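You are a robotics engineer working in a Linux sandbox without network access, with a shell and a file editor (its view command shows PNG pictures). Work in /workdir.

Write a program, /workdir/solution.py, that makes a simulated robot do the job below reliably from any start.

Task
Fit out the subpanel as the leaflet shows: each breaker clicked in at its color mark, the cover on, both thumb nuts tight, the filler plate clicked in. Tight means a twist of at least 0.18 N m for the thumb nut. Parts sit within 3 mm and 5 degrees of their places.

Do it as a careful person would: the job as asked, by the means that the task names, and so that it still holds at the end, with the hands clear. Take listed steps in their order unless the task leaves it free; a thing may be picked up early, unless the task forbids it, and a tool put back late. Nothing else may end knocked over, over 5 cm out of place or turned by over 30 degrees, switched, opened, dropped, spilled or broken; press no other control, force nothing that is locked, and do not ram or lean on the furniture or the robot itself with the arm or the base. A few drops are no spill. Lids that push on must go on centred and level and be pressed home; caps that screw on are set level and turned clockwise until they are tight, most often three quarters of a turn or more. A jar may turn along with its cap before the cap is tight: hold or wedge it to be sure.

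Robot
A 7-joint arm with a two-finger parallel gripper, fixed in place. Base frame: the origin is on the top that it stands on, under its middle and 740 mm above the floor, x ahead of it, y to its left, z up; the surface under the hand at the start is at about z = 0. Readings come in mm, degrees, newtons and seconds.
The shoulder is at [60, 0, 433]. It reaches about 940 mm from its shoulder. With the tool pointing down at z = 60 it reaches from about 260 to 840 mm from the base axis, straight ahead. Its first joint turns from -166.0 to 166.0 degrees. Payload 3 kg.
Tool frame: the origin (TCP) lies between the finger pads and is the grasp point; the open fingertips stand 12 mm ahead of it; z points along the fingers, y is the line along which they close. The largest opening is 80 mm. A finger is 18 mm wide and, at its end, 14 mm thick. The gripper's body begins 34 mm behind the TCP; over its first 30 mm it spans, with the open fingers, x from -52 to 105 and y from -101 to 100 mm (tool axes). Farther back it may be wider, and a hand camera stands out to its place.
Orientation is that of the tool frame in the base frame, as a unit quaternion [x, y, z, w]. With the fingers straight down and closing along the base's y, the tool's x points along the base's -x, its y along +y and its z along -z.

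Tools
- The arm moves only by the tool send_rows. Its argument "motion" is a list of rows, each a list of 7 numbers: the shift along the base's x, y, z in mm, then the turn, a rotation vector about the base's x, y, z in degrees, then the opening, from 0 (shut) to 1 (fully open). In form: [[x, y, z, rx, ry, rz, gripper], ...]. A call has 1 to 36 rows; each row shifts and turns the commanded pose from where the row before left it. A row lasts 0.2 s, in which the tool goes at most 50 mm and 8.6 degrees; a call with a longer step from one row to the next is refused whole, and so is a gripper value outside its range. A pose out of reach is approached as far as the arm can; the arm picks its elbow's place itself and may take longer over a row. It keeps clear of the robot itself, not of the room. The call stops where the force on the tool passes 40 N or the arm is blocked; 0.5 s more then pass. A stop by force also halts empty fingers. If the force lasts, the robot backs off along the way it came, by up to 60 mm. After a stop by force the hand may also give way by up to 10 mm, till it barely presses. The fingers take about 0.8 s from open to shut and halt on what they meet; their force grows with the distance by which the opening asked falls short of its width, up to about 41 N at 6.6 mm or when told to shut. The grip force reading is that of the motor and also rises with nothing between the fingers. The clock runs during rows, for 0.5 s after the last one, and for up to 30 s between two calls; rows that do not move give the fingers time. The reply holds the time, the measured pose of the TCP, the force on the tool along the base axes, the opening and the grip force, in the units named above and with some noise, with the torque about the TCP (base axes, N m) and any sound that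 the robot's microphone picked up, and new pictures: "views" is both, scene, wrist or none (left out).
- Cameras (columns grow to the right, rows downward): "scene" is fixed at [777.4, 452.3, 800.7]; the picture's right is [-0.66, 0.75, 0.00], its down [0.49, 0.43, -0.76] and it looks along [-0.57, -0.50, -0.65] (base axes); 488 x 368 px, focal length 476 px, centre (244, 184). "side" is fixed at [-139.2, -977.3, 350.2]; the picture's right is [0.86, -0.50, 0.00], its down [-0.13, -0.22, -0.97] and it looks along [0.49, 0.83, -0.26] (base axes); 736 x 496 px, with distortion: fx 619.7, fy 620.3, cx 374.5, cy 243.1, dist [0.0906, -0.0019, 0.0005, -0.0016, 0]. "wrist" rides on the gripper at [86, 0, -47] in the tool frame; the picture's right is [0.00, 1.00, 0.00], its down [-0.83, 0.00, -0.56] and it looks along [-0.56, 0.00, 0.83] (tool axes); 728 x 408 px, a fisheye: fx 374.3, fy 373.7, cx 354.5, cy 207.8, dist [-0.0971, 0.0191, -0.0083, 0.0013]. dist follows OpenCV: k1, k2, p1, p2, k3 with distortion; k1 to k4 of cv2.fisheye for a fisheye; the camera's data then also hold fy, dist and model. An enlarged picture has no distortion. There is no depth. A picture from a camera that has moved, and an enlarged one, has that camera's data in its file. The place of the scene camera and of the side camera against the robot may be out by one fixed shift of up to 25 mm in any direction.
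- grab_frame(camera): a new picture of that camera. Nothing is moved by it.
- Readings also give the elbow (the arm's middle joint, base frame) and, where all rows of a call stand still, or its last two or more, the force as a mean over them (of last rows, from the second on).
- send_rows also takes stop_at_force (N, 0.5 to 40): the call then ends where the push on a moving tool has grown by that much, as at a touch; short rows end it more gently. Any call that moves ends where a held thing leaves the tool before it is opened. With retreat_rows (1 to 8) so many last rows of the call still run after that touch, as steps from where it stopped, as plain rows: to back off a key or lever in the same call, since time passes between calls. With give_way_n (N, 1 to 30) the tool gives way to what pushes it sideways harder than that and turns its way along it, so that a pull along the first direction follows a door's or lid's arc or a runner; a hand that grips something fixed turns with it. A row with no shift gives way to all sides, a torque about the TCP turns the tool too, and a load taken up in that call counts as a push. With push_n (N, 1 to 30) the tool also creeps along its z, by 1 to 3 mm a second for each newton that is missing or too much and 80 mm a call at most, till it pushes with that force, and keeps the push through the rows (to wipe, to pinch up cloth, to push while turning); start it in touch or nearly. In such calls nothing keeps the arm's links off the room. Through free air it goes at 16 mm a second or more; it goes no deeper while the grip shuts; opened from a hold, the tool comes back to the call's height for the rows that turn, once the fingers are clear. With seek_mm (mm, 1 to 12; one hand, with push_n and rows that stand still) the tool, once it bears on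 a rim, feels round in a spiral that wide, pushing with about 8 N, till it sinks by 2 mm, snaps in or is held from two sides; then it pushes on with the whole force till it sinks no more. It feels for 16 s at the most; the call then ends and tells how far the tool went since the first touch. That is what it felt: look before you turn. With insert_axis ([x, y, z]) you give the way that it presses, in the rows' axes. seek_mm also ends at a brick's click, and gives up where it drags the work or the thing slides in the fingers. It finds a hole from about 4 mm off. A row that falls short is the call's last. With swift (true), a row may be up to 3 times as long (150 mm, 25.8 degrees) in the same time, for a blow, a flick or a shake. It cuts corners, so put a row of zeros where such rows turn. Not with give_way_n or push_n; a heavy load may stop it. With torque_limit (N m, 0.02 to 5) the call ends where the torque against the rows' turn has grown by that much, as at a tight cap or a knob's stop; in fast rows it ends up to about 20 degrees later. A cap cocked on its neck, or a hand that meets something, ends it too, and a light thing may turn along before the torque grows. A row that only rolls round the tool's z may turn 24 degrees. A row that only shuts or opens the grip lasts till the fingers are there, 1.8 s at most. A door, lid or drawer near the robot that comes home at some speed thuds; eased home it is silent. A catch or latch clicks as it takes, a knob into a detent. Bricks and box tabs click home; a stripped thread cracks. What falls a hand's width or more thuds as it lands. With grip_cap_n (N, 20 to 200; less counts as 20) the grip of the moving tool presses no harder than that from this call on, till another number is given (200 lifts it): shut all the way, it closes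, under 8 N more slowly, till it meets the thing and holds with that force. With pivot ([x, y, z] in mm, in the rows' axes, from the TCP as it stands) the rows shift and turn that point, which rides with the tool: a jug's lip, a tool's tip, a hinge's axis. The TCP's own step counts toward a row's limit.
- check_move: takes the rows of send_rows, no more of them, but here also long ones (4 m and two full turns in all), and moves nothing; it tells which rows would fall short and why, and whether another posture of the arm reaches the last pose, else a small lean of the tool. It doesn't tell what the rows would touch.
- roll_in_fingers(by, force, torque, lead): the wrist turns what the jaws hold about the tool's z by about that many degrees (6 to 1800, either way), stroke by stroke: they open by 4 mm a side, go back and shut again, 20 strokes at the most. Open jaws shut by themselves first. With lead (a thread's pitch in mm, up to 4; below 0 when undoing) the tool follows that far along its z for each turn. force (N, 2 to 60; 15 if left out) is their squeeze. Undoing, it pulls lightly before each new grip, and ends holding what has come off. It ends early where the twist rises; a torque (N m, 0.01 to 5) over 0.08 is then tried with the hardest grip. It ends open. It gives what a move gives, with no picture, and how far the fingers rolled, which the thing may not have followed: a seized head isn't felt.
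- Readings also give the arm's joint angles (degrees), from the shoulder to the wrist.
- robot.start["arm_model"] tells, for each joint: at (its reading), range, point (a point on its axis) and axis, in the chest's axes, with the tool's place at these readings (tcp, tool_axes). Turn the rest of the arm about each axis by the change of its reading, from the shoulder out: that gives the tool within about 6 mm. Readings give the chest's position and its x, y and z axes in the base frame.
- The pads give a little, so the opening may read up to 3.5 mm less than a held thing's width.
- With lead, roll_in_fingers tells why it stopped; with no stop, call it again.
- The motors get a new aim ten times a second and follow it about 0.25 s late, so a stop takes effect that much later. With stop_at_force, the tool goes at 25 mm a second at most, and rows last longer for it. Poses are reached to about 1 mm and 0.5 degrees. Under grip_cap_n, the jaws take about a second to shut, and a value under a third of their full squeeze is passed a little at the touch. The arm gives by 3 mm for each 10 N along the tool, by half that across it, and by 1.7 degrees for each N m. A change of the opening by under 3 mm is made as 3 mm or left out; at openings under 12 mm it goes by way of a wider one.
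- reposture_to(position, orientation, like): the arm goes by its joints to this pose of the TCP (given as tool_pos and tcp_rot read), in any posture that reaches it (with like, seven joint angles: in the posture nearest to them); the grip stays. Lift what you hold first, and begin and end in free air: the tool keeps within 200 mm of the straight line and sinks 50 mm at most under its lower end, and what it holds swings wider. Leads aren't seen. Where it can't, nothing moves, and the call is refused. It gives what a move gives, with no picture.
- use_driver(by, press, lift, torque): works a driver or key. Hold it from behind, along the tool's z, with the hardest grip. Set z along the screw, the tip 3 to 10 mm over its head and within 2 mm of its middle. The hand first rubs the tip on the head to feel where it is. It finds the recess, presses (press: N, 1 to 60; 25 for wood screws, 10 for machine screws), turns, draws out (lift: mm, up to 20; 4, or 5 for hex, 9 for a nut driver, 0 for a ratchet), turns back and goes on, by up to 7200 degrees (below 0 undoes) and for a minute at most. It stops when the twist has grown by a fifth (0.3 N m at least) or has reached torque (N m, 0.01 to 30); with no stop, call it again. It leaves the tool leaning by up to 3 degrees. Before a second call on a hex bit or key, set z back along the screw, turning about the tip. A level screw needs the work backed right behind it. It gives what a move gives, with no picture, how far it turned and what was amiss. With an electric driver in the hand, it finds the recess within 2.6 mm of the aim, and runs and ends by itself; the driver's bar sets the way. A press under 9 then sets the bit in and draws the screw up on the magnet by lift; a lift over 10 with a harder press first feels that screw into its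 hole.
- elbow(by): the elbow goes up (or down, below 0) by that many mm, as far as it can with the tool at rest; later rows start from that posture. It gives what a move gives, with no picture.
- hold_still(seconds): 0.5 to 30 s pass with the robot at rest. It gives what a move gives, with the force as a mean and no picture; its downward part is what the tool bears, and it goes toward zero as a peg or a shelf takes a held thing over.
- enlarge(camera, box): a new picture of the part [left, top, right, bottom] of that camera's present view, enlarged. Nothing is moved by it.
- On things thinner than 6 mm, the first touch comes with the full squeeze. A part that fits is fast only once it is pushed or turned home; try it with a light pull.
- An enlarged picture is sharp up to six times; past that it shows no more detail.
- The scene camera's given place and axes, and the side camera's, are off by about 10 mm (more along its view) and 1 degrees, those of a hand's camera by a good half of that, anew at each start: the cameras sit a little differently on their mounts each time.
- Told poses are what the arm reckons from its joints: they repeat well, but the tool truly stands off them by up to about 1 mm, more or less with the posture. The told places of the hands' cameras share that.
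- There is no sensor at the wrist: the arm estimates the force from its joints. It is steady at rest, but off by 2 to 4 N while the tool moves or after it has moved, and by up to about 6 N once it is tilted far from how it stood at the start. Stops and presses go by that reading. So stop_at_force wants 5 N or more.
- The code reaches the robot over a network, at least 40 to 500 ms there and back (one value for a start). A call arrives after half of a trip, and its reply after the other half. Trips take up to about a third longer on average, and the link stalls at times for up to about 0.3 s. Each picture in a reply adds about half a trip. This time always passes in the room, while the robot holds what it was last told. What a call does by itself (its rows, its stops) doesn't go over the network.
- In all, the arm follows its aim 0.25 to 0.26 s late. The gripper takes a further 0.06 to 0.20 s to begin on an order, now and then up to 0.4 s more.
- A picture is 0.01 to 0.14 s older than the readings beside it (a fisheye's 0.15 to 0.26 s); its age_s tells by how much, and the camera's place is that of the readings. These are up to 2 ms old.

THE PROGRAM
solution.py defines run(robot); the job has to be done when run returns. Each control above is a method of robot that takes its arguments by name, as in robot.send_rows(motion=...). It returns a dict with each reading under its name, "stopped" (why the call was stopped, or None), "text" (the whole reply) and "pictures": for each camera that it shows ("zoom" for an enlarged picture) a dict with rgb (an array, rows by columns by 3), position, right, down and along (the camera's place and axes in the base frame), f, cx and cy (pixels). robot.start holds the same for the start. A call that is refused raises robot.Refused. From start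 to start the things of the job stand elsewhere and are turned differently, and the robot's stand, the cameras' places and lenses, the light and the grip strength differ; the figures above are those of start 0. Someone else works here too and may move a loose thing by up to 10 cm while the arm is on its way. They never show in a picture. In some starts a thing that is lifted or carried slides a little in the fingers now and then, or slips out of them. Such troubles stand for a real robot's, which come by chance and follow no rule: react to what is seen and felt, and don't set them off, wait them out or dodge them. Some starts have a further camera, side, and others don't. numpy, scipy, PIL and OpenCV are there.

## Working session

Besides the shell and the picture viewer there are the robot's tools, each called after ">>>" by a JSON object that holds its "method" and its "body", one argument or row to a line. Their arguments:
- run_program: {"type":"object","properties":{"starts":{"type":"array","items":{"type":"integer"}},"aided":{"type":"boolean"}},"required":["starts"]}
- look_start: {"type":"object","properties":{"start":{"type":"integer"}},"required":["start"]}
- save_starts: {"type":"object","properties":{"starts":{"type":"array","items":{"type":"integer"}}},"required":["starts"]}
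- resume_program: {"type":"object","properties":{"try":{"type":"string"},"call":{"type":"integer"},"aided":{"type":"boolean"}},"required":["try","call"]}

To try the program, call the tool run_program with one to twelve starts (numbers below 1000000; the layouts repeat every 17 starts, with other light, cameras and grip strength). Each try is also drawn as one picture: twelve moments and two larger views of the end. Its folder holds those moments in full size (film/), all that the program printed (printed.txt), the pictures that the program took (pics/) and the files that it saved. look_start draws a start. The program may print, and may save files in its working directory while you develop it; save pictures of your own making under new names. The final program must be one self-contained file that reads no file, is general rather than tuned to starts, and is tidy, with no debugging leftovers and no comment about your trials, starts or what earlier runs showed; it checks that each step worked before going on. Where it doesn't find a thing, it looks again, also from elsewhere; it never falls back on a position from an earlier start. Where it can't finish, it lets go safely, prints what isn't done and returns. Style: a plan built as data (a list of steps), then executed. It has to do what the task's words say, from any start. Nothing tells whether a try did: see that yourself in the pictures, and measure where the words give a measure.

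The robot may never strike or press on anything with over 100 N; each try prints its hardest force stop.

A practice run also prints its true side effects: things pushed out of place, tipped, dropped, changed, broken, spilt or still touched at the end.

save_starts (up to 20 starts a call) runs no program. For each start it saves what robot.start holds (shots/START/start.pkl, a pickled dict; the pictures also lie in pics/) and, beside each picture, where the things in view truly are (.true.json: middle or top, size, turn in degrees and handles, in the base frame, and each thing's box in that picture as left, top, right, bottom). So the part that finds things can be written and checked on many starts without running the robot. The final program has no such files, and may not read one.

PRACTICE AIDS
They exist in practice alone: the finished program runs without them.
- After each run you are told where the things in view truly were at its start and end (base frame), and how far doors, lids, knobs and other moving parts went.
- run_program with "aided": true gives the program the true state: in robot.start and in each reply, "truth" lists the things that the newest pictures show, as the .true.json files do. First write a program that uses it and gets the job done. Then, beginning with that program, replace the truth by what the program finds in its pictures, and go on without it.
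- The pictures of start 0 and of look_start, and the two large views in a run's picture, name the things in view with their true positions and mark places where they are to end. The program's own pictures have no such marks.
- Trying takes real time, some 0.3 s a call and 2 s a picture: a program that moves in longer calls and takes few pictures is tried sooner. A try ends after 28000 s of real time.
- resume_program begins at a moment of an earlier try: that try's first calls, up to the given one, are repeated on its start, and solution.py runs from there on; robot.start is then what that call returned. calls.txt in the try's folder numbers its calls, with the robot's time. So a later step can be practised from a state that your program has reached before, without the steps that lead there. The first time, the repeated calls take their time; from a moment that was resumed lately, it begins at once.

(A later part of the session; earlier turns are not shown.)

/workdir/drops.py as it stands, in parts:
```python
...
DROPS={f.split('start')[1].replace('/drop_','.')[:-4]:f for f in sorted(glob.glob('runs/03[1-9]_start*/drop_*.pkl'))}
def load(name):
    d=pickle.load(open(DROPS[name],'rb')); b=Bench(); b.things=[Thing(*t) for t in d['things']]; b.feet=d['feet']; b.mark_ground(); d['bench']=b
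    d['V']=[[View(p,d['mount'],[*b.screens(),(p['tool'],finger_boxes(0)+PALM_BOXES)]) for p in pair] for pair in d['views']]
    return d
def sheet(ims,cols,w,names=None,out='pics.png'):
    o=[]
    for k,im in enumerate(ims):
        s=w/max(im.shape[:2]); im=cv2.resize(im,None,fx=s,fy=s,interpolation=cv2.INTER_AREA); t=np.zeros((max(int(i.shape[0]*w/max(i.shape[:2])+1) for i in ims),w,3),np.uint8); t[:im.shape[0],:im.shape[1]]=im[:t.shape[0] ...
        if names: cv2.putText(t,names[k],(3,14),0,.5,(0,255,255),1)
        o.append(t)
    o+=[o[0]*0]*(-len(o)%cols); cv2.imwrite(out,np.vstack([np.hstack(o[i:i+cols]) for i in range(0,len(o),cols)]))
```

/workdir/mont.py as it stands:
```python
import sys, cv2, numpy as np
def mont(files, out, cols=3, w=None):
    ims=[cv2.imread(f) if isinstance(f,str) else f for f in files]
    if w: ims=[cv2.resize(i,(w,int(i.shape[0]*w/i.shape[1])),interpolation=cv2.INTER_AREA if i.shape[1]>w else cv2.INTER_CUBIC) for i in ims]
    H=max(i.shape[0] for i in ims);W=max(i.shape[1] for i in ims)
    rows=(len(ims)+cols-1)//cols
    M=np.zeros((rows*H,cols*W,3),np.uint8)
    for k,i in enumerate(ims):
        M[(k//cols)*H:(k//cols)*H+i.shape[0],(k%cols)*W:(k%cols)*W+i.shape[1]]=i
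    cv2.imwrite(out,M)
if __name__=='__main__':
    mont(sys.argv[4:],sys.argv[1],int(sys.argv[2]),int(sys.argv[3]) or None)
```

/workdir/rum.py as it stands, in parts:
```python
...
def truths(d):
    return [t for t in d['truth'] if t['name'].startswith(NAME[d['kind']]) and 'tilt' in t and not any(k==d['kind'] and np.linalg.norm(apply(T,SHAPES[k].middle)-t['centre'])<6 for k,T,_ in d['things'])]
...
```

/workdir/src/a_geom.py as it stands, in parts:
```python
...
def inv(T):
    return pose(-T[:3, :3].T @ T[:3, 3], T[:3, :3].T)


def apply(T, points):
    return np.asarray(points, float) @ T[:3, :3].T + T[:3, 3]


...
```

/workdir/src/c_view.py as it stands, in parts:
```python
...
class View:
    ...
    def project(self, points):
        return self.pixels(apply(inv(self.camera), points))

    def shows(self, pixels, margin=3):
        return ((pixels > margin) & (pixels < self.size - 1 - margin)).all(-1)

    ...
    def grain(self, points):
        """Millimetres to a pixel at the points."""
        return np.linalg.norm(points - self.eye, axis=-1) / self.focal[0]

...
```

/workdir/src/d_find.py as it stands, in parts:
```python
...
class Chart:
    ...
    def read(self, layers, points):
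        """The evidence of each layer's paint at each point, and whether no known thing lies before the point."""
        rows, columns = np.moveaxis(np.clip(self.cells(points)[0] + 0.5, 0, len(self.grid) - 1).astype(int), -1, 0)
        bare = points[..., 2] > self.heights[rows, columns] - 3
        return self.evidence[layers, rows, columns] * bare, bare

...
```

```bash
cd /workdir; cat wrap.py; cat exp_drop.py; cat rum.py rum.sh drops.py; cat fake.py
```

```text
# ======== development wrapper ========
import sys,pickle,os,json,time,traceback
np.set_printoptions(suppress=True,precision=2,linewidth=190)
_BORING=('clock','tool_pos','tcp_rot','force','mean force','moment','finger_gap','grasp_force','joint angles','elbow','chest position','chest axes',"joints allow a turn about the tool's z of",'stops so far')
class _Spy:
    def __init__(s,robot,n=0): s._r=robot; s.start=robot.start; s.Refused=robot.Refused; s.n=n; s.clock=0; s.truth=None; s.pics=0
    def __getattr__(s,name):
        f=getattr(s._r,name)
        def g(**kw):
            s.n+=1
            try: r=f(**kw)
            except s.Refused as e: print(f'   #{s.n} {name} REFUSED {e}'); raise
            s.clock=r.get('clock',s.clock)
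            if r.get('truth'): s.truth=r['truth']
            extra=[l[:230] for l in r['text'].split('\n') if l.split(':')[0] not in _BORING and l.strip()]
            if name in('grab_frame','enlarge'): s.pics+=1; print(f'   #{s.n} {name} pic{s.pics}',file=_CALLS)
            else:
                o={k:v for k,v in kw.items() if k not in('motion','position','orientation','like')}
                d=np.sum(kw['motion'],0)[:6].round(1) if 'motion' in kw else ''
                print(f'   #{s.n} {s.clock:.1f} {name} {len(kw.get("motion",""))} {d} {o} -> {r.get("tool_pos")} F{r.get("force")} gap {r.get("finger_gap")} {extra}',file=_CALLS)
                if any(('stopped' in l and 'as much as was asked' not in l) or 'reach' in l or 'heard' in l or ('short' in l and 'none' not in l) for l in extra) or name=='roll_in_fingers' or 'seek_mm' in kw: print(f'      #{s.n} {name}',extra)
            return r
        return g
def _wrap(cls,name,after=None,before=None):
    f=getattr(cls,name) if isinstance(cls,type) else cls[name]
    def g(*a,**k):
        c=before(*a,**k) if before else None
        r=f(*a,**k)
        if after: after(r,c,*a,**k)
        return r
    if isinstance(cls,type): setattr(cls,name,g)
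    else: cls[name]=g
def _six(T): return np.r_[T[:3,3],rotvec(T[:3,:3])]
def _say(*a): print(f'[{_SPY.n} t{_SPY.clock:.0f} p{_SPY.pics}]',*a)
def _truth(th):
    c=[np.array(t['centre']) for t in (_SPY.truth or []) if 'yaw' in t]
    if not c: return ''
    d=min((th.middle-x for x in c),key=np.linalg.norm); return f'err {d.round(1)}'
_wrap(globals(),'align',lambda r,c,m,p,s:_say('align',len(s),_six(r[0]),'panel',r[1][:3,3],round(yaw_of(r[1]),2),'res',[round(float(np.sqrt(((v.pixels(apply(inv(v.told@r[0])@r[1],P))-u)**2).mean())),2) for v,P,u in s]))
_wrap(globals(),'identify',lambda r,c,v,p:_say('identify',p[:2].round(),(r.kind,r.middle.round(),r.pose[2,:3].round(),_truth(r)) if r else None))
_LAST=[None]
_wrap(globals(),'locate',lambda r,c,*a,**k:_LAST.__setitem__(0,r))
_wrap(Lookout,'find_large',lambda r,c,*a:_say('found',r[0].kind,r[0].middle,round(yaw_of(r[0].pose),1),np.round(_LAST[0][1:3],2),_truth(r[0])))
_wrap(Lookout,'confirm',lambda r,c,l,t:_say('confirm',r,t.kind,np.round(_LAST[0][1:3],2),'moved',np.round(apart(c,t.pose),1),t.middle,_truth(t)),lambda l,t:t.pose)
_wrap(Lookout,'hold_of',lambda r,c,l,t,h:_say('hold',round(r[1],2),'tool-frame shift',(apply(inv(r[0]),t.middle*0+h[:3,3])).round(2),'turn',rotvec((inv(r[0])@h)[:3,:3]).round(1)))
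_wrap(Fitter,'lower',lambda r,c,f,T,**k:_say('lower',round(r,2),'off',(f.hand.pose[:2,3]-T[:2,3]).round(2),f.hand.force))
_wrap(Fitter,'take',lambda r,c,f,t,l:_say('took gap',f.hand.gap,'off',_six(inv(t.pose@l.grip.hold)@f.hand.pose)))
_wrap(Fitter,'feel_in',lambda r,c,f,T,*a:_say('feel',r,'off',apply(inv(f.lookout.panel.pose),[f.hand.pose[:3,3]])[0]-apply(inv(f.lookout.panel.pose),[T[:3,3]])[0]))
_REC=[0]
def _rec(f):
    _say('RECOVER'); _REC[0]+=1
    if _REC[0]>_OPT.get('recovers',9): raise RuntimeError('too many recoveries')
_wrap(Fitter,'recover',before=_rec)
_wrap(Hand,'roll',lambda r,c,h,d,s,**k:_say('roll',round(d),s,r,round(h.joints[6]-c),round(h.pose[2,3],1)) if k and not r else None,lambda h,*a,**k:h.joints[6])
def _save(f):
    pickle.dump(dict(things=[(t.kind,t.pose,t.fitted) for t in f.bench.things],firm=f.bench.feet,ground=f.bench.ground,catches=f.hand.catches,mount=f.hand.mount,plan=[s.words for s in _PLAN],n=_SPY.n,opening=f.hand.opening),open(f'state_{_SPY.n}.pkl','wb'))
def _chosen(r,t0,f,step,b):
    if r: th,leg,_=r; _say('LEG',step.words,'final' if leg.final else 'slide' if not leg.grip.width else 'stage',f'cost {leg.cost:.0f} tilt {tilt_of(th.pose@leg.grip.hold):.0f} w {leg.grip.width:.0f}',th.middle.round(),'->',leg.goal[:3,3].round(),leg.posture.round(),f'{time.process_time()-t0:.1f}s')
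    else: _say('NO LEG',step.words)
_wrap(Fitter,'choose',_chosen,lambda f,*a:(_save(f),time.process_time())[1])
_wrap(Fitter,'press_breakers',lambda r,c,f,s:_say('STEP',s.words,'catches',c,'->',f.hand.catches),lambda f,s:f.hand.catches)
_wrap(Fitter,'fit',lambda r,c,f,s:_say('STEP',s.words,r,f'real {time.time()-_T0:.0f}'))
_plain_run=run
def run(robot):
    global _SPY,_CALLS,_PLAN,_T0,_OPT
    sys.stdout=open('log.txt','w',buffering=1); _CALLS=open('moves.txt','w',buffering=1); _T0=time.time()
    _OPT=opt=json.load(open('/workdir/opt.json')); st=pickle.load(open(opt['state'],'rb')) if opt.get('state') else None
    _SPY=_Spy(robot,st['n'] if st else 0)
    f=Fitter(_SPY); _PLAN=build_plan()
    try:
        if opt.get('exp'):
            exec(open(opt['exp']).read(),dict(globals(),f=f,hand=f.hand,st=st,robot=_SPY)); return
        if st:
            f.bench.things=[Thing(*t) for t in st['things']]; f.bench.feet=st['firm']; f.bench.ground=st.get('ground',cv2.convexHull(st['firm'])); f.hand.catches=st.get('catches',opt.get('catches',0)); f.hand.mount=st['mount']; f.hand.opening=st['opening']; f.lookout.look()
            _PLAN[:]=[s for s in _PLAN if s.words in st['plan']]
        else: f.lookout.survey(); _save(f)
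        if 'only' in opt: _PLAN[:]=[s for k,s in enumerate(_PLAN) if k in opt['only']]
        execute(f,_PLAN)
    except Trouble as t: print('Giving up',t)
    except Exception: print(traceback.format_exc())
    print('LEFT',[s.words for s in _PLAN],f.doubts)
import re,zlib
m=re.findall(r'start(\d+)',os.getcwd()); seed=int(m[-1]) if m else zlib.crc32(robot.start['pictures']['wrist']['rgb'].tobytes())
print('cwd',os.getcwd(),'seed',seed)
rng=np.random.default_rng(seed)
f.lookout.survey(); _save(f)
panel=f.lookout.panel.pose
class Dropped(Exception): pass
MODE=[None]; N=[0]
plain=f.carry
def carry(way):
    thing=f.held
    end=way[-1]@inv(f.hold); e=apply(inv(panel),end[:3,3])
    if not MODE[0] or max(abs(e[0])-135,abs(e[1])-110)>0: return plain(way)
    hand.go(shift(z=12)@hand.aim,step=20,stop_at_force=16)
    poses=fill_in([hand.aim,*way],30,8)
    loc=np.array([apply(inv(panel)@P@inv(f.hold),thing.shape.middle) for P in poses])
    over=np.flatnonzero((np.abs(loc[:,0])<150)&(np.abs(loc[:,1])<125))
    if MODE[0]=='bench': k=max(3,over[0]-rng.integers(4,8))
    elif MODE[0]=='any': k=rng.integers(len(poses)//3,len(poses))
    else: k=rng.choice(over)
    k=max(1,k-1)
    rows=hand.rows(poses[:k+3])+[[0.]*6+[0.]]*2
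    for r in rows[k:]: r[6]=min(1,(hand.gap+9)/80)
    rows=rows[-36:] if len(rows)<=36 else (hand.call('send_rows',motion=rows[:-30]),rows[-30:])[1]
    hand.call('send_rows',motion=rows); hand.opening=rows[-1][6]; hand.move(rest=3); hand.aim=hand.pose
    f.bench.things.remove(thing); f.held=None
    print('DROP',thing.kind,'at',loc[k].round(),'of',k,len(poses))
    raise Dropped(thing.kind)
f.carry=carry
def record(kind):
    at=hand.pose[:3,3].copy(); hand.go(shift(z=70)@hand.aim)
    point=apply(panel,[0,0,50 if 'breaker' in kind else 95]); half=170
    if kind=='cover' or MODE[0]=='bench': point=at*[1,1,0]+[0,0,40]; half=260 if kind=='cover' else 170
    views=[]
    def pic(v): return dict(rgb=v.rgb,position=v.told[:3,3],right=v.told[:3,0],down=v.told[:3,1],along=v.told[:3,2],f=v.focal[0],fy=v.focal[1],cx=v.centre[0],cy=v.centre[1],dist=v.fisheye,model='fisheye' if v.fisheye is not None else None,tool=hand.pose)
    truth={}
    for v in f.lookout.side_views(point,half):
        w=f.lookout.look(); views.append((pic(v),pic(w)))
        for t in robot.truth or []: truth[(t['name'],tuple(t['centre']))]=t
    N[0]+=1
    pickle.dump(dict(kind=kind,at=at,point=point,half=half,views=views,truth=list(truth.values()),mount=hand.mount,things=[(t.kind,t.pose,t.fitted) for t in f.bench.things],feet=f.bench.feet),open(f'drop_{N[0]}.pkl','wb'))
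    print('TRUTH',[(t['name'],apply(inv(panel),t['centre']).round(),t.get('tilt')) for t in truth.values() if 'tilt' in t and np.linalg.norm(np.array(t['centre'])-point)<half])
def do(step,mode):
    MODE[0]=mode
    try: step.run(f)
    except Dropped as d: record(d.args[0])
steps=[s for s in _PLAN if isinstance(s,Fitting)]
if seed%3:
    k=seed%4
    for s in steps[:k]: do(s,None)
    for s in steps[k:k+3]: do(s,'panel')
    do(steps[6],'any')
else:
    do(steps[0],None); do(steps[6],None); do(steps[7],'panel'); do(steps[8],'bench'); do(steps[9],'panel')
exec(open('drops.py').read())
import os
NAME={v:k for k,v in KIND.items()}; NAME['cover']='subpanel c'
def truths(d):
    return [t for t in d['truth'] if t['name'].startswith(NAME[d['kind']]) and 'tilt' in t and not any(k==d['kind'] and np.linalg.norm(apply(T,SHAPES[k].middle)-t['centre'])<6 for k,T,_ in d['things'])]
def find(d):
    h=d['half']; C=[Chart(p[0],d['point'],h+40,h/90,d['point'][2],d['bench'].things) for p in d['V']]
    global R; R=Rummage(SHAPES[d['kind']],C); return R.locate(d['point']*[1,1,0]+box(-h,h,-h,h,0,150))
if __name__=='__main__':
    ims=[];names=[]; out={}
    for n in sys.argv[2:] or DROPS:
        d=load(n); t0=time.process_time(); r=find(d); T=r[-1]; sh=SHAPES[d['kind']]; m=apply(T,sh.middle); out[n]=r
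        tr=min(truths(d),key=lambda t:np.linalg.norm(m-t['centre']),default=None)
        print(n,f"{d['kind']:15s} {time.process_time()-t0:4.1f}s ev {r[0]:6.0f} share {r[1]:.2f} sup {r[2]:.2f} tilt {np.degrees(np.arccos(T[2,2])):3.0f}",(tr['tilt'],(m-tr['centre']).round(1)) if tr else None,'' if os.environ.get('V') is None else [(int(x[0]),round(x[2],2),int(np.degrees(np.arccos(x[3][2,2]))),int(np.linalg.norm(apply(x[3],sh.middle)-m))) for x in R.results],flush=True)
    pickle.dump(out,open(sys.argv[1],'wb'))
#!/bin/bash
export OMP_NUM_THREADS=1 OPENBLAS_NUM_THREADS=1
a=(); b=(); k=0; for n in "$@"; do if ((k%2)); then b+=($n); else a+=($n); fi; k=$((k+1)); done
python3 rum.py /tmp/a.pkl ${a[@]} > /tmp/a.txt 2>&1 & python3 rum.py /tmp/b.pkl ${b[@]} > /tmp/b.txt 2>&1; wait; cat /tmp/a.txt /tmp/b.txt | sed 's/array//g; s/np.float64//g' | sort
exec(open('dev.py').read())
DROPS={f.split('start')[1].replace('/drop_','.')[:-4]:f for f in sorted(glob.glob('runs/03[1-9]_start*/drop_*.pkl'))}
def load(name):
    d=pickle.load(open(DROPS[name],'rb')); b=Bench(); b.things=[Thing(*t) for t in d['things']]; b.feet=d['feet']; b.mark_ground(); d['bench']=b
    d['V']=[[View(p,d['mount'],[*b.screens(),(p['tool'],finger_boxes(0)+PALM_BOXES)]) for p in pair] for pair in d['views']]
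    return d
def sheet(ims,cols,w,names=None,out='pics.png'):
    o=[]
    for k,im in enumerate(ims):
        s=w/max(im.shape[:2]); im=cv2.resize(im,None,fx=s,fy=s,interpolation=cv2.INTER_AREA); t=np.zeros((max(int(i.shape[0]*w/max(i.shape[:2])+1) for i in ims),w,3),np.uint8); t[:im.shape[0],:im.shape[1]]=im[:t.shape[0],:w]
        if names: cv2.putText(t,names[k],(3,14),0,.5,(0,255,255),1)
        o.append(t)
    o+=[o[0]*0]*(-len(o)%cols); cv2.imwrite(out,np.vstack([np.hstack(o[i:i+cols]) for i in range(0,len(o),cols)]))
"""Kinematic stand-in for the robot: runs the real Fitter logic with true poses instead of pictures."""
import os
exec(open('dev.py').read())
L=pickle.load(open('layouts.pkl','rb'))
PIC=json.load(open('runs/019_start1013/pics/022_wrist.json'))
class Fake:
    class Refused(Exception): pass
    def __init__(s,q): s.q=np.array(q,float); s.gap=80.; s.t=0; s.n=0; s.aim=tool_at(s.q); s.start=s.reply(); s.width=0
    def reply(s,stop=None,text=''):
        T=tool_at(s.q); s.n+=1
        return {'tool_pos':T[:3,3].tolist(),'tcp_rot':Rotation.from_matrix(T[:3,:3]).as_quat().tolist(),'joint angles':s.q.tolist(),'finger_gap':s.gap,'force':[0,0,0],'moment':[0,0,0],'stopped':stop,'text':text}
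    def send_rows(s,motion,**o):
        for r in motion:
            B=pose(s.aim[:3,3]+r[:3],twist([0,0,0,*r[3:6]])[:3,:3]@s.aim[:3,:3])
            if np.abs(r[:6]).max()>0:
                p=follow(s.q,fill_in([s.aim,B],15,4))
                if not len(p): s.aim=tool_at(s.q); return s.reply(None,'out of reach')
                s.q=p[0,-1]
            s.aim=B; s.gap=max(r[6]*80,s.width); s.t+=.2 if 'stop_at_force' not in o else max(.2,np.linalg.norm(r[:3])/25)
        s.t+=.7
        return s.reply()
    def check_move(s,motion): return {'text':''}
    def reposture_to(s,position,orientation,like):
        s.t+=1+np.abs(s.q-like).max()/45; s.q=np.array(like); s.aim=tool_at(s.q); return s.reply()
def view_at(hand,screens):
    C=hand.pose@CAMERA_ON_TOOL
    return View(dict(PIC,rgb=np.zeros((408,728,3),np.uint8),position=C[:3,3],right=C[:3,0],down=C[:3,1],along=C[:3,2]),np.eye(4),[*screens,(hand.pose,finger_boxes(hand.gap)+PALM_BOXES)])
def play(name,items,q0,upto=99,verbose=False):
    robot=Fake(q0); f=Fitter(robot); lk=f.lookout; truth=[Thing(k,T) for k,T in items]; log=[]; t0=time.time()
    looks=[0]
    def look(points=None,without=None): looks[0]+=1; return view_at(f.hand,f.bench.screens(without))
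    lk.look=look
    def visible(v,t,share):
        scr=v.screens; v.screens=[s for s in scr if s[1] is not t.shape.boxes]+[(o.pose,o.shape.boxes) for o in truth if o is not t and o.kind in PARTS]
        P=apply(t.pose,t.shape.spots[::3]); ok=v.shows(v.project(P),10)&~v.hides(P); v.screens=scr
        return ok.mean()>share
    def find_large(kind,near,poses=None):
        t=[t for t in truth if t.kind==kind][0]
        for v in lk.overlooks(near,38):
            if visible(v,t,.6) and np.linalg.norm((t.middle-v.eye)[:2])<400: f.bench.add(t); return t,v
        raise Trouble('no '+kind)
    def find_parts(kinds,near):
        n=0
        for v in lk.overlooks(near,20):
            n+=1
            for t in truth:
                if t.kind in PARTS and t not in f.bench.things and visible(v,t,.85) and np.linalg.norm((t.middle-v.eye)[:2])<520: f.bench.add(t)
            if not lk.missing(kinds): break
        log.append(f'looks{n}'+str(lk.missing(kinds) or ''))
    lk.find_large=find_large; lk.find_parts=find_parts
    g=globals(); g['align']=lambda m,p,s:(m,p); g['refine']=lambda sh,v,T,*a:(T,1); g['locate']=lambda sh,c,poses,*a,**k:(1,1,1,poses[0]); g['Chart']=lambda *a,**k:None
    lk.confirm=lambda t:True; lk.hold_of=lambda t,h:(h,1)
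    def take(t,leg): f.reach_for(t,leg); robot.width=leg.grip.width; f.hand.jaws(0); f.held,f.hold,f.trail=t,leg.grip.hold,[f.hand.aim]
    def lower(T,**k): f.hand.go(T); return 0
    def let_go(at,plain=f.let_go): w=robot.width; robot.width=0; plain(at)
    def slide(t,leg): f.reach_for(t,leg); f.hand.go(leg.way[-1]); t.pose=leg.goal
    def fasten(self,place,aside): f.hand.go(place@f.hold)
    def run_leg(step,t,leg,aside,plain=f.run_leg):
        log.append(('D' if not leg.grip.width else 'F' if leg.final else 'U' if leg.goal[2,2]>.9 else 'H')); plain(step,t,leg,aside)
    f.take,f.lower,f.let_go,f.slide,f.run_leg=take,lower,let_go,slide,run_leg
    plan=build_plan()[:upto]
    for s in plan: s.fasten=fasten
    def do(step,plain=f.fit):
        log.append(' '+step.kind[0]+':'); r=plain(step)
        if not r: log.append('FAIL')
        return r
    f.fit=do
    try: lk.survey(); log.append(f' t{robot.t:.0f} v{looks[0]}'); execute(f,plan)
    except Trouble as t:
        import traceback; log.append(f' GIVEUP {t} {[x.name for x in traceback.extract_tb(t.__traceback__)][1:]} {robot.q.round()}')
    print(name,''.join(log),f't{robot.t:.0f} cpu{time.time()-t0:.0f}','LEFT %d'%len(plan) if plan else '',flush=True)
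    return f
def q_of(s): return pickle.load(open(f'shots/{s}/start.pkl','rb'))['joint angles']
if __name__=='__main__':
    for s in map(int,sys.argv[2:]): play(s,L[s],q_of(s),int(sys.argv[1]))
```

```bash
cd /workdir; ls runs | tail -40; grep -h "left the tool\|has left\|left the" runs/0*/moves.txt | cut -c1-330 | tail -30; cat dev.py; cat sub.py; cat lg.sh
```

```text
025_start2007
025_start2011
025_start2016
025_start3011
025_start3013
025_start3015
025_start3020
025_start3021
025_start3022
025_start3023
025_start3024
025_start3025
026_start3021
027_start2016
028_start3021
029_start3021
030_start4012
030_start4013
030_start4014
030_start4015
030_start4016
030_start4017
030_start4018
030_start4019
030_start4020
030_start4021
030_start4022
030_start4023
031_start5000
031_start5001
031_start5002
031_start5003
031_start5004
031_start5005
031_start5006
031_start5007
031_start5008
031_start5009
031_start5010
031_start5011
   #135 229.8 send_rows 21 [ 29.   -1.9 124.1  23.   85.9 -29.5] {} -> [401.0, 73.8, 152.4] F[0.6, -0.5, -4.1] gap 0.0 ['stopped in row 19: the held thing left the tool; the commanded pose is now the measured one']
   #299 514.5 send_rows 21 [-138.9  -79.5   76.     0.     0.    95.4] {} -> [582.1, 155.1, 101.6] F[-0.9, 0.0, 0.6] gap 0.0 ['stopped in row 5: the held thing left the tool; the commanded pose is now the measured one']
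   #318 542.2 send_rows 21 [-146.2 -121.8  124.7   82.6  -35.1  -13.9] {} -> [591.1, 189.5, 106.1] F[1.1, 0.4, -0.1] gap 0.0 ['stopped in row 4: the held thing left the tool; the commanded pose is now the measured one']
   #335 568.1 send_rows 21 [-148.3 -127.4  124.2   81.8  -36.6  -11.8] {} -> [457.8, 77.7, 152.6] F[0.2, -0.5, -1.3] gap 0.0 ['stopped in row 19: the held thing left the tool; the commanded pose is now the measured one']
   #206 374.0 send_rows 14 [180.3  98.4  93.   -0.   -0.   30. ] {} -> [110.3, -273.2, 168.2] F[-1.0, -0.6, 1.0] gap 0.0 ['stopped in row 5: the held thing left the tool; the commanded pose is now the measured one']
   #51 91.8 send_rows 29 [ -46.5  -42.5  124.7  -63.7   12.7 -157.1] {} -> [441.7, 83.1, 126.1] F[0.9, -1.3, 1.0] gap 0.0 ['heard: thud', 'stopped in row 9: the held thing left the tool; the commanded pose is now the measured one']
   #131 229.3 send_rows 29 [-154.9 -294.   114.5  -46.7   49.  -146.7] {} -> [601.8, 320.3, 118.6] F[0.6, 2.0, 2.8] gap 10.9 ['stopped in row 5: the held thing left the tool; the commanded pose is now the measured one']
   #313 539.8 send_rows 16 [-21.9 229.7  92.9   0.   -0.1   0.1] {} -> [450.3, 200.9, 169.3] F[0.0, -0.3, 0.0] gap 26.2 ['stopped in row 9: the held thing left the tool; the commanded pose is now the measured one']
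   #356 617.7 send_rows 16 [-21.6 230.3  93.    0.   -0.1  -0.3] {} -> [454.3, 74.0, 155.8] F[0.5, -1.2, 0.6] gap 10.4 ['stopped in row 4: the held thing left the tool; the commanded pose is now the measured one']
   #378 659.1 send_rows 36 [ -89.3   -4.9  124.6  -59.     1.4 -176.5] {} -> [534.3, 55.7, 114.9] F[-0.1, 1.2, 0.6] gap 0.0 ['heard: thud', 'stopped in row 7: the held thing left the tool; the commanded pose is now the measured one']
   #111 210.1 send_rows 22 [-74.4 154.2  93.   -0.   -0.   89.6] {} -> [365.1, 161.3, 169.0] F[0.4, -0.8, -0.4] gap 31.5 ['heard: thud', 'stopped in row 8: the held thing left the tool; the commanded pose is now the measured one']
   #171 326.3 send_rows 29 [ 176.9 -195.9   93.1   -0.1   -0.1 -150.2] {} -> [179.0, 462.4, 159.1] F[0.5, 0.3, 1.0] gap 4.4 ['stopped in row 8: the held thing left the tool; the commanded pose is now the measured one']
   #114 183.3 send_rows 29 [  20.7   13.3  114.5   47.4   47.3 -149.5] {} -> [602.1, 111.7, 114.2] F[1.1, 0.8, -0.1] gap 0.0 ['stopped in row 4: the held thing left the tool; the commanded pose is now the measured one']
   #245 509.6 send_rows 21 [230.   47.6  93.1   0.1   0.1 120.1] {} -> [55.5, -324.2, 153.2] F[-0.2, -1.1, -1.2] gap 0.4 ['stopped in row 4: the held thing left the tool; the commanded pose is now the measured one']
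   #263 544.0 send_rows 21 [  1.  -37.3 124.6  70.3  55.7 -16.9] {} -> [1.0, -291.6, 104.1] F[1.7, 1.0, -0.2] gap 0.0 ['stopped in row 4: the held thing left the tool; the commanded pose is now the measured one']
   #343 700.1 send_rows 21 [279.8  47.   93.1   0.1   0.1 -60. ] {} -> [32.8, -357.2, 155.6] F[0.7, -1.3, -1.2] gap 0.0 ['stopped in row 5: the held thing left the tool; the commanded pose is now the measured one']
   #401 815.2 send_rows 36 [-222.   227.5  124.1  -29.1   50.2 -179.3] {} -> [24.2, -536.5, 151.5] F[0.9, -3.4, 1.0] gap 3.6 ['heard: thud', 'stopped in row 22: the held thing left the tool; the commanded pose is now the measured one']
   #94 152.1 send_rows 5 [  0.   0. -82.   0.   0.   0.] {'stop_at_force': 7.0} -> [450.5, -46.9, 120.5] F[-3.2, -0.9, 5.3] gap 0.8 ['stopped in row 2: the held thing left the tool; the commanded pose is now the measured one']
   #64 108.8 send_rows 29 [ -32.6  -21.5   76.     0.    -0.1 -147.4] {} -> [466.2, 110.7, 103.3] F[1.6, 0.5, -0.7] gap 8.0 ['heard: thud', 'stopped in row 15: the held thing left the tool; the commanded pose is now the measured one']
   #462 847.4 send_rows 21 [-38.9  90.5 124.1  73.7 -51.4  10. ] {} -> [114.4, -395.3, 150.9] F[0.8, 0.5, 0.5] gap 12.4 ['heard: thud', 'stopped in row 12: the held thing left the tool; the commanded pose is now the measured one']
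   #267 439.5 send_rows 5 [  0.2   0.7 -82.   -0.   -0.   -0.5] {'stop_at_force': 7.0} -> [366.1, -609.4, 38.9] F[0.1, -1.4, 0.7] gap 0.0 ['stopped in row 5: the held thing left the tool; the commanded pose is now the measured one']
   #51 95.5 send_rows 29 [   4.1  -18.   124.7  -63.6   12.8 -157. ] {} -> [451.6, 92.9, 113.6] F[1.0, -1.8, -2.0] gap 0.0 ['stopped in row 6: the held thing left the tool; the commanded pose is now the measured one']
   #106 197.3 send_rows 29 [-192.1  205.3   93.1   -0.     0.1  180. ] {} -> [448.1, 75.6, 151.8] F[2.6, -0.7, -1.0] gap 4.6 ['stopped in row 4: the held thing left the tool; the commanded pose is now the measured one']
   #114 196.4 send_rows 22 [-74.5 153.2  93.1  -0.1   0.   90.5] {} -> [374.5, 125.0, 160.4] F[0.2, -1.4, 0.1] gap 1.5 ['stopped in row 4: the held thing left the tool; the commanded pose is now the measured one']
import sys,glob,pickle,time,json
for f in ('a_geom','b_arm','c_view','c_shapes','d_find','e_hand','f_plan','g_look','h_job'): exec(open(f'src/{f}.py').read())
from mont import mont
np.set_printoptions(suppress=True,precision=2,linewidth=170)
KIND={'fif':'blue breaker','twe':'red breaker','dou':'green breaker','gro':'yellow breaker','fil':'filler plate','thu':'thumb nut'}
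def draw(view,items,w=None):
    im=(255*(view.rgb[:,:,::-1]/255.)**.75).astype(np.uint8).copy()
    for shape,T in items:
        P,_=edge_points(shape,2.); ok=~rays_blocked(apply(inv(T),view.eye),P,shape.boxes)
        for u in view.project(apply(T,P[ok])): cv2.circle(im,(int(round(u[0]*8)),int(round(u[1]*8))),8,(0,255,0),-1,cv2.LINE_AA,3)
    return im if w is None else cv2.resize(im,(w,w*im.shape[0]//im.shape[1]),interpolation=cv2.INTER_AREA)
def runpic(run,k,mount=np.eye(4),screens=()):
    fs=sorted(f for f in glob.glob(f'runs/{run}/pics/*.png') if '000_' not in f)
    f=fs[k-1]; p=json.load(open(f[:-3]+'json')); p['rgb']=cv2.imread(f)[:,:,::-1].copy()
    return View(p,mount,screens)
def state(run,n=None):
    fs=sorted(glob.glob(f'runs/{run}/state_*.pkl'),key=lambda s:int(s.split('_')[-1][:-4]))
    return pickle.load(open(fs[0] if n is None else f'runs/{run}/state_{n}.pkl','rb'))
def sub(f,a,b,n=1):
    f='/workdir/'+f; s=open(f).read(); assert s.count(a)>=1,(f,a); open(f,'w').write(s.replace(a,b) if n==0 else s.replace(a,b,n))
def cut(f,a,z,b):
    """replace from a up to (not including) z"""
    f='/workdir/'+f; s=open(f).read(); i=s.index(a); j=s.index(z,i+1) if z else len(s); open(f,'w').write(s[:i]+b+s[j:])
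#!/bin/bash
# compact log view
grep -v -e 'check_move' -e 'took gap' -e ' align ' -e 'identify.*None' -e '] hold ' -e 'confirm True' runs/$1/log.txt | sed 's/; the commanded pose.*//; s/ (the readings are from after the stop)//; s/the tool went since the first touch/went/; s/stopped in row [0-9]*: //; s/the force on the tool //; s/array//g; s/it sank and bears again, or is held from two sides/sank/; s/send_rows //' | cut -c1-${2:-150}
```

```bash
cd /workdir; for d in runs/030_*; do echo $d; cat $d/printed.txt | cut -c1-200; done
```

```text
runs/030_start4012
the red breaker at slot 2: the arm did not get there: out of reach
the green breaker at slot 3: the arm did not get there: stopped in row 11: the held thing left the tool; the commanded pose is now the measured one
the green breaker at slot 3: the arm did not get there: stopped in row 11: the held thing left the tool; the commanded pose is now the measured one
the yellow breaker at slot 7: the arm did not get there: stopped in row 10: the held thing left the tool; the commanded pose is now the measured one
the yellow breaker at slot 7: it does not click in
the yellow breaker at slot 7: it does not click in
the yellow breaker at slot 7: it does not click in
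The subpanel is fitted out.
runs/030_start4013
the green breaker at slot 3: the arm did not get there: stopped in row 7: the held thing left the tool; the commanded pose is now the measured one
The subpanel is fitted out.
runs/030_start4014
the red breaker at slot 5: the arm did not get there: stopped in row 5: the held thing left the tool; the commanded pose is now the measured one
the red breaker at slot 5: it does not click in
The subpanel is fitted out.
runs/030_start4015
The subpanel is fitted out.
runs/030_start4016
the blue breaker at slot 1: the arm did not get there: stopped in row 1: the force on the tool changed by as much as was asked; the commanded pose now lies on the row's line, as far along as the tool 
the red breaker at slot 5: the arm did not get there: stopped in row 29: the held thing left the tool; the commanded pose is now the measured one
the blue breaker at slot 6: something is in the way on the bench
the yellow breaker at slot 7: the arm did not get there: stopped in row 9: the held thing left the tool; the commanded pose is now the measured one
the right thumb nut: the arm did not get there: stopped in row 11: the held thing left the tool; the commanded pose is now the measured one
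The subpanel is fitted out.
runs/030_start4017
the blue breaker at slot 1: the arm did not get there: stopped in row 4: the held thing left the tool; the commanded pose is now the measured one
the blue breaker at slot 1: the arm did not get there: stopped in row 2: the force on the tool changed by as much as was asked; the commanded pose now lies on the row's line, as far along as the tool 
the green breaker at slot 3: the arm did not get there: stopped in row 4: the held thing left the tool; the commanded pose is now the measured one
the green breaker at slot 3: something is in the way on the bench
the green breaker at slot 3: the arm did not get there: stopped in row 16: the held thing left the tool; the commanded pose is now the measured one
the yellow breaker at slot 7: the arm did not get there: stopped in row 1: the held thing left the tool; the commanded pose is now the measured one
the filler plate: the arm did not get there: stopped in row 15: the held thing left the tool; the commanded pose is now the measured one
Not done: tightening a thumb nut, which is on its thread but never withstood the twist
runs/030_start4018
the blue breaker at slot 1: the arm did not get there: stopped in row 13: the held thing left the tool; the commanded pose is now the measured one
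the red breaker at slot 5: the arm did not get there: stopped in row 21: the held thing left the tool; the commanded pose is now the measured one
the blue breaker at slot 6: the arm did not get there: stopped in row 8: the held thing left the tool; the commanded pose is now the measured one
the blue breaker at slot 6: the arm did not get there: stopped in row 1: the force on the tool passed its limit at 40 N (the readings are from after the stop); the commanded pose is now the measured o
the blue breaker at slot 6: it does not click in
the blue breaker at slot 6: it does not click in
the blue breaker at slot 6: it does not click in
the blue breaker at slot 6: it does not click in
the blue breaker at slot 6: it does not click in
the blue breaker at slot 6: it does not click in
the blue breaker at slot 6: the arm did not get there: stopped in row 1: the force on the tool changed by as much as was asked; the commanded pose now lies on the row's line, as far along as the tool 
the blue breaker at slot 6: the arm did not get there: stopped in row 1: the force on the tool changed by as much as was asked; the commanded pose now lies on the row's line, as far along as the tool 
the blue breaker at slot 6: the arm did not get there: stopped in row 1: the force on the tool changed by as much as was asked; the commanded pose now lies on the row's line, as far along as the tool 
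the blue breaker at slot 6: the arm did not get there: stopped in row 1: the force on the tool changed by as much as was asked; the commanded pose now lies on the row's line, as far along as the tool 
the blue breaker at slot 6: the arm did not get there: stopped in row 1: the force on the tool changed by as much as was asked; the commanded pose now lies on the row's line, as far along as the tool 
the blue breaker at slot 6: the arm did not get there: stopped in row 1: the force on the tool changed by as much as was asked; the commanded pose now lies on the row's line, as far along as the tool 
the blue breaker at slot 6: the arm did not get there: stopped in row 1: the force on the tool changed by as much as was asked; the commanded pose now lies on the row's line, as far along as the tool 
the blue breaker at slot 6: the arm did not get there: stopped in row 1: the force on the tool changed by as much as was asked; the commanded pose now lies on the row's line, as far along as the tool 
the blue breaker at slot 6: the arm did not get there: stopped in row 1: the force on the tool changed by as much as was asked; the commanded pose now lies on the row's line, as far along as the tool 
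the blue breaker at slot 6: the arm did not get there: stopped in row 1: the force on the tool changed by as much as was asked; the commanded pose now lies on the row's line, as far along as the tool 
the blue breaker at slot 6: the arm did not get there: stopped in row 1: the force on the tool changed by as much as was asked; the commanded pose now lies on the row's line, as far along as the tool 
the blue breaker at slot 6: the arm did not get there: stopped in row 1: the force on the tool changed by as much as was asked; the commanded pose now lies on the row's line, as far along as the tool 
the blue breaker at slot 6: the arm did not get there: stopped in row 1: the force on the tool changed by as much as was asked; the commanded pose now lies on the row's line, as far along as the tool 
the blue breaker at slot 6: the arm did not get there: stopped in row 1: the force on the tool changed by as much as was asked; the commanded pose now lies on the row's line, as far along as the tool 
the blue breaker at slot 6: the arm did not get there: stopped in row 12: the held thing left the tool; the commanded pose is now the measured one
the blue breaker at slot 6: the arm did not get there: stopped in row 1: the force on the tool changed by as much as was asked; the commanded pose now lies on the row's line, as far along as the tool 
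the blue breaker at slot 6: the arm did not get there: stopped in row 1: the force on the tool changed by as much as was asked; the commanded pose now lies on the row's line, as far along as the tool 
the blue breaker at slot 6: the arm did not get there: stopped in row 1: the force on the tool changed by as much as was asked; the commanded pose now lies on the row's line, as far along as the tool 
the blue breaker at slot 6: the arm did not get there: stopped in row 1: the force on the tool changed by as much as was asked; the commanded pose now lies on the row's line, as far along as the tool 
the blue breaker at slot 6: the arm did not get there: stopped in row 1: the force on the tool changed by as much as was asked; the commanded pose now lies on the row's line, as far along as the tool 
the blue breaker at slot 6: the arm did not get there: stopped in row 1: the force on the tool changed by as much as was asked; the commanded pose now lies on the row's line, as far along as the tool 
the blue breaker at slot 6: the arm did not get there: stopped in row 1: the force on the tool changed by as much as was asked; the commanded pose now lies on the row's line, as far along as the tool 
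the blue breaker at slot 6: the arm did not get there: stopped in row 1: the force on the tool changed by as much as was asked; the commanded pose now lies on the row's line, as far along as the tool 
the blue breaker at slot 6: the arm did not get there: stopped in row 4: the held thing left the tool; the commanded pose is now the measured one
the blue breaker at slot 6: the arm did not get there: stopped in row 1: the force on the tool changed by as much as was asked; the commanded pose now lies on the row's line, as far along as the tool 
the blue breaker at slot 6: the arm did not get there: stopped in row 1: the force on the tool changed by as much as was asked; the commanded pose now lies on the row's line, as far along as the tool 
the blue breaker at slot 6: the arm did not get there: stopped in row 1: the force on the tool changed by as much as was asked; the commanded pose now lies on the row's line, as far along as the tool 
the blue breaker at slot 6: the arm did not get there: stopped in row 1: the force on the tool changed by as much as was asked; the commanded pose now lies on the row's line, as far along as the tool 
the blue breaker at slot 6: the arm did not get there: stopped in row 1: the force on the tool changed by as much as was asked; the commanded pose now lies on the row's line, as far along as the tool 
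the blue breaker at slot 6: the arm did not get there: stopped in row 1: the force on the tool changed by as much as was asked; the commanded pose now lies on the row's line, as far along as the tool 
the blue breaker at slot 6: the arm did not get there: stopped in row 1: the force on the tool passed its limit at 40 N (the readings are from after the stop); the commanded pose is now the measured o
the blue breaker at slot 6: the arm did not get there: stopped in row 1: the force on the tool changed by as much as was asked; the commanded pose now lies on the row's line, as far along as the tool 
the blue breaker at slot 6: the arm did not get there: stopped in row 1: the force on the tool changed by as much as was asked; the commanded pose now lies on the row's line, as far along as the tool 
the blue breaker at slot 6: the arm did not get there: stopped in row 1: the force on the tool changed by as much as was asked; the commanded pose now lies on the row's line, as far along as the tool 
Not done: the red breaker at slot 5; the blue breaker at slot 6; pressing the breakers home; the cover; the left thumb nut; the right thumb nut; the filler plate; the last check of the breakers
runs/030_start4019
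the blue breaker at slot 6: the fingers did not close on it
the right thumb nut: it slipped out of the fingers
Not done: the right thumb nut; the filler plate; the last check of the breakers
runs/030_start4020
The subpanel is fitted out.
runs/030_start4021
the blue breaker at slot 1: the arm did not get there: stopped in row 9: the held thing left the tool; the commanded pose is now the measured one
the red breaker at slot 5: the arm did not get there: stopped in row 6: the held thing left the tool; the commanded pose is now the measured one
the blue breaker at slot 6: something is in the way on the bench
the yellow breaker at slot 7: something is in the way on the bench
The subpanel is fitted out.
runs/030_start4022
the red breaker at slot 2: the arm did not get there: stopped in row 23: the held thing left the tool; the commanded pose is now the measured one
the green breaker at slot 3: the arm did not get there: stopped in row 1: the held thing left the tool; the commanded pose is now the measured one
the red breaker at slot 5: the arm did not get there: stopped in row 1: the held thing left the tool; the commanded pose is now the measured one
The subpanel is fitted out.
runs/030_start4023
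The subpanel is fitted out.
```

```bash
cd /workdir; cat > /tmp/l.py <<'E'
exec(open('rum.py').read().split("if __name__")[0])
for n in DROPS:
    d=load(n); P=[T for k,T,_ in d['things'] if k=='panel'][0]
    print(n,d['kind'],len(d['V']),'hand',apply(inv(P),d['at']).round(),[(apply(inv(P),t['centre']).round(),t['tilt']) for t in truths(d)])
E
python3 /tmp/l.py | sed 's/array//g'
```

```text
5000.1 blue breaker 3 hand [-107.  -14.  169.] [(([-78., -17.,  63.]), 94)]
5000.2 red breaker 3 hand [104.   3. 169.] [(([186., -53.,  39.]), 69)]
5000.3 cover 3 hand [-172.   66.  135.] [(([-234.,   36.,   64.]), 23)]
5001.1 thumb nut 3 hand [ 82.  98. 132.] [(([126.,  91., 103.]), 0)]
5001.2 thumb nut 3 hand [201.  96. 131.] [(([126.,  91., 103.]), 0), (([228.,  96.,   8.]), 0)]
5001.3 filler plate 3 hand [ 31.  17. 152.] [(([  3.,  27., 130.]), 0)]
5002.1 green breaker 3 hand [  8.  -6. 181.] [(([ 57., -28.,  86.]), 16)]
5002.2 red breaker 3 hand [ 62. -17. 170.] [(([119., -58.,  78.]), 90)]
5002.3 blue breaker 3 hand [ 37. -30. 169.] [(([ 72., -19., 124.]), 71)]
5002.4 cover 3 hand [-45.  61. 147.] [(([-105.,  127.,   82.]), 31)]
5003.1 red breaker 3 hand [ 94.  -6. 169.] [(([ 94., -32.,  61.]), 79)]
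5003.2 blue breaker 3 hand [ 77. -60. 169.] [(([117., -67., 115.]), 28)]
5003.3 yellow breaker 3 hand [112. -81. 169.] [(([ 161., -172.,   12.]), 90)]
5003.4 cover 3 hand [-255.  102.  147.] [(([-290.,   74.,   19.]), 3)]
5004.1 thumb nut 3 hand [115. 121. 132.] [(([149., 119.,  20.]), 0)]
5004.2 thumb nut 3 hand [ 155. -110.  124.] [(([ 159., -151.,    8.]), 0), (([149., 119.,  20.]), 0)]
5004.3 filler plate 3 hand [ 89. -29. 141.] [(([111., -66., 108.]), 0)]
5005.1 red breaker 3 hand [-50. -30. 169.] [(([-36., -37.,  84.]), 11)]
5005.2 green breaker 3 hand [  69. -101.  169.] [(([ 103., -314.,   38.]), 90)]
5005.3 red breaker 3 hand [ 76. -90. 168.] [(([ 82., -46.,  58.]), 104), (([-36., -37.,  84.]), 11)]
5005.4 cover 3 hand [-141.   75.  147.] [(([-210.,   32.,   71.]), 26)]
5007.1 thumb nut 3 hand [-22.  77. 132.] [(([ 13.,  79., 103.]), 0)]
5007.2 thumb nut 3 hand [ 108. -218.  106.] [(([ 13.,  79., 103.]), 0), (([ 102., -236.,    8.]), 0)]
5008.1 blue breaker 3 hand [-54. -17. 169.] [(([-29., -43.,  78.]), 90)]
5008.2 red breaker 3 hand [ -4. -24. 169.] [(([ 65., -43.,  64.]), 90)]
5008.3 green breaker 3 hand [ 77. -26. 170.] [(([ 92., -21.,  96.]), 69)]
5008.4 cover 3 hand [-320.   27.  134.] [(([-341.,  -10.,   13.]), 0)]
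5009.1 red breaker 3 hand [ 27. -42. 170.] [(([-1., 78., 66.]), 48)]
5009.2 green breaker 3 hand [ 27. -85. 169.] [(([-18., -26.,  76.]), 137)]
5009.3 red breaker 3 hand [ 23. -56. 168.] [(([ 40., -23.,  88.]), 71), (([-1., 78., 66.]), 48)]
5009.4 cover 3 hand [-86.  74. 147.] [(([-234.,   56.,   64.]), 23)]
5010.1 thumb nut 3 hand [-51. 102. 132.] [(([510., -36.,  20.]), 0)]
5010.2 thumb nut 3 hand [238.  54. 131.] [(([ 541., -194.,    8.]), 0), (([510., -36.,  20.]), 0)]
5010.3 filler plate 3 hand [ 90. -30. 141.] [(([457.,  57.,  13.]), 0)]
5011.1 red breaker 3 hand [126. -25. 169.] [(([197., -93.,  12.]), 90)]
5011.2 blue breaker 3 hand [ 72. -63. 169.] [(([ 46., -16.,  62.]), 91)]
5011.3 yellow breaker 3 hand [ 64. -30. 169.] [(([ 42., -57.,  77.]), 79)]
5011.4 cover 3 hand [-167.  107.  146.] [(([-221.,   86.,   67.]), 24)]
```

```bash
cd /workdir; cat > /tmp/l.py <<'E'
exec(open('rum.py').read().split("if __name__")[0])
ims=[];names=[]
for n in ['5001.1','5004.1','5007.1','5010.1']:
    d=load(n); t=truths(d)[0]; print(n,t)
    for v,w in d['V']:
        for view in (v,w):
            u=view.project(np.array(t['centre'])[None])[0]
            if view.shows(u,10): break
        r=int(35/view.grain(np.array(t['centre']))); im=cv2.getRectSubPix(view.rgb[:,:,::-1].copy(),(2*r,2*r),tuple(map(float,u)))
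        ims.append(cv2.resize(im,(240,240),interpolation=cv2.INTER_CUBIC)); names.append(n)
sheet(ims,6,240,names)
E
python3 /tmp/l.py | sed 's/array//g'
```

```text
5001.1 {'name': 'thumb nut', 'centre': [401.0, -276.0, 103.0], 'size': [26.0, 26.0, 16.0], 'yaw': 40.0, 'tilt': 0, 'foot_top_z': [95.0, 111.0]}
5004.1 {'name': 'thumb nut', 'centre': [429.0, -398.0, 20.0], 'size': [26.0, 26.0, 16.0], 'yaw': 95.0, 'tilt': 0, 'foot_top_z': [12.0, 28.0]}
5007.1 {'name': 'thumb nut', 'centre': [388.0, -313.0, 103.0], 'size': [26.0, 26.0, 16.0], 'yaw': 7.0, 'tilt': 0, 'foot_top_z': [95.0, 111.0]}
5010.1 {'name': 'thumb nut', 'centre': [274.0, -561.0, 20.0], 'size': [26.0, 26.0, 16.0], 'yaw': 107.0, 'tilt': 0, 'foot_top_z': [12.0, 28.0]}
```

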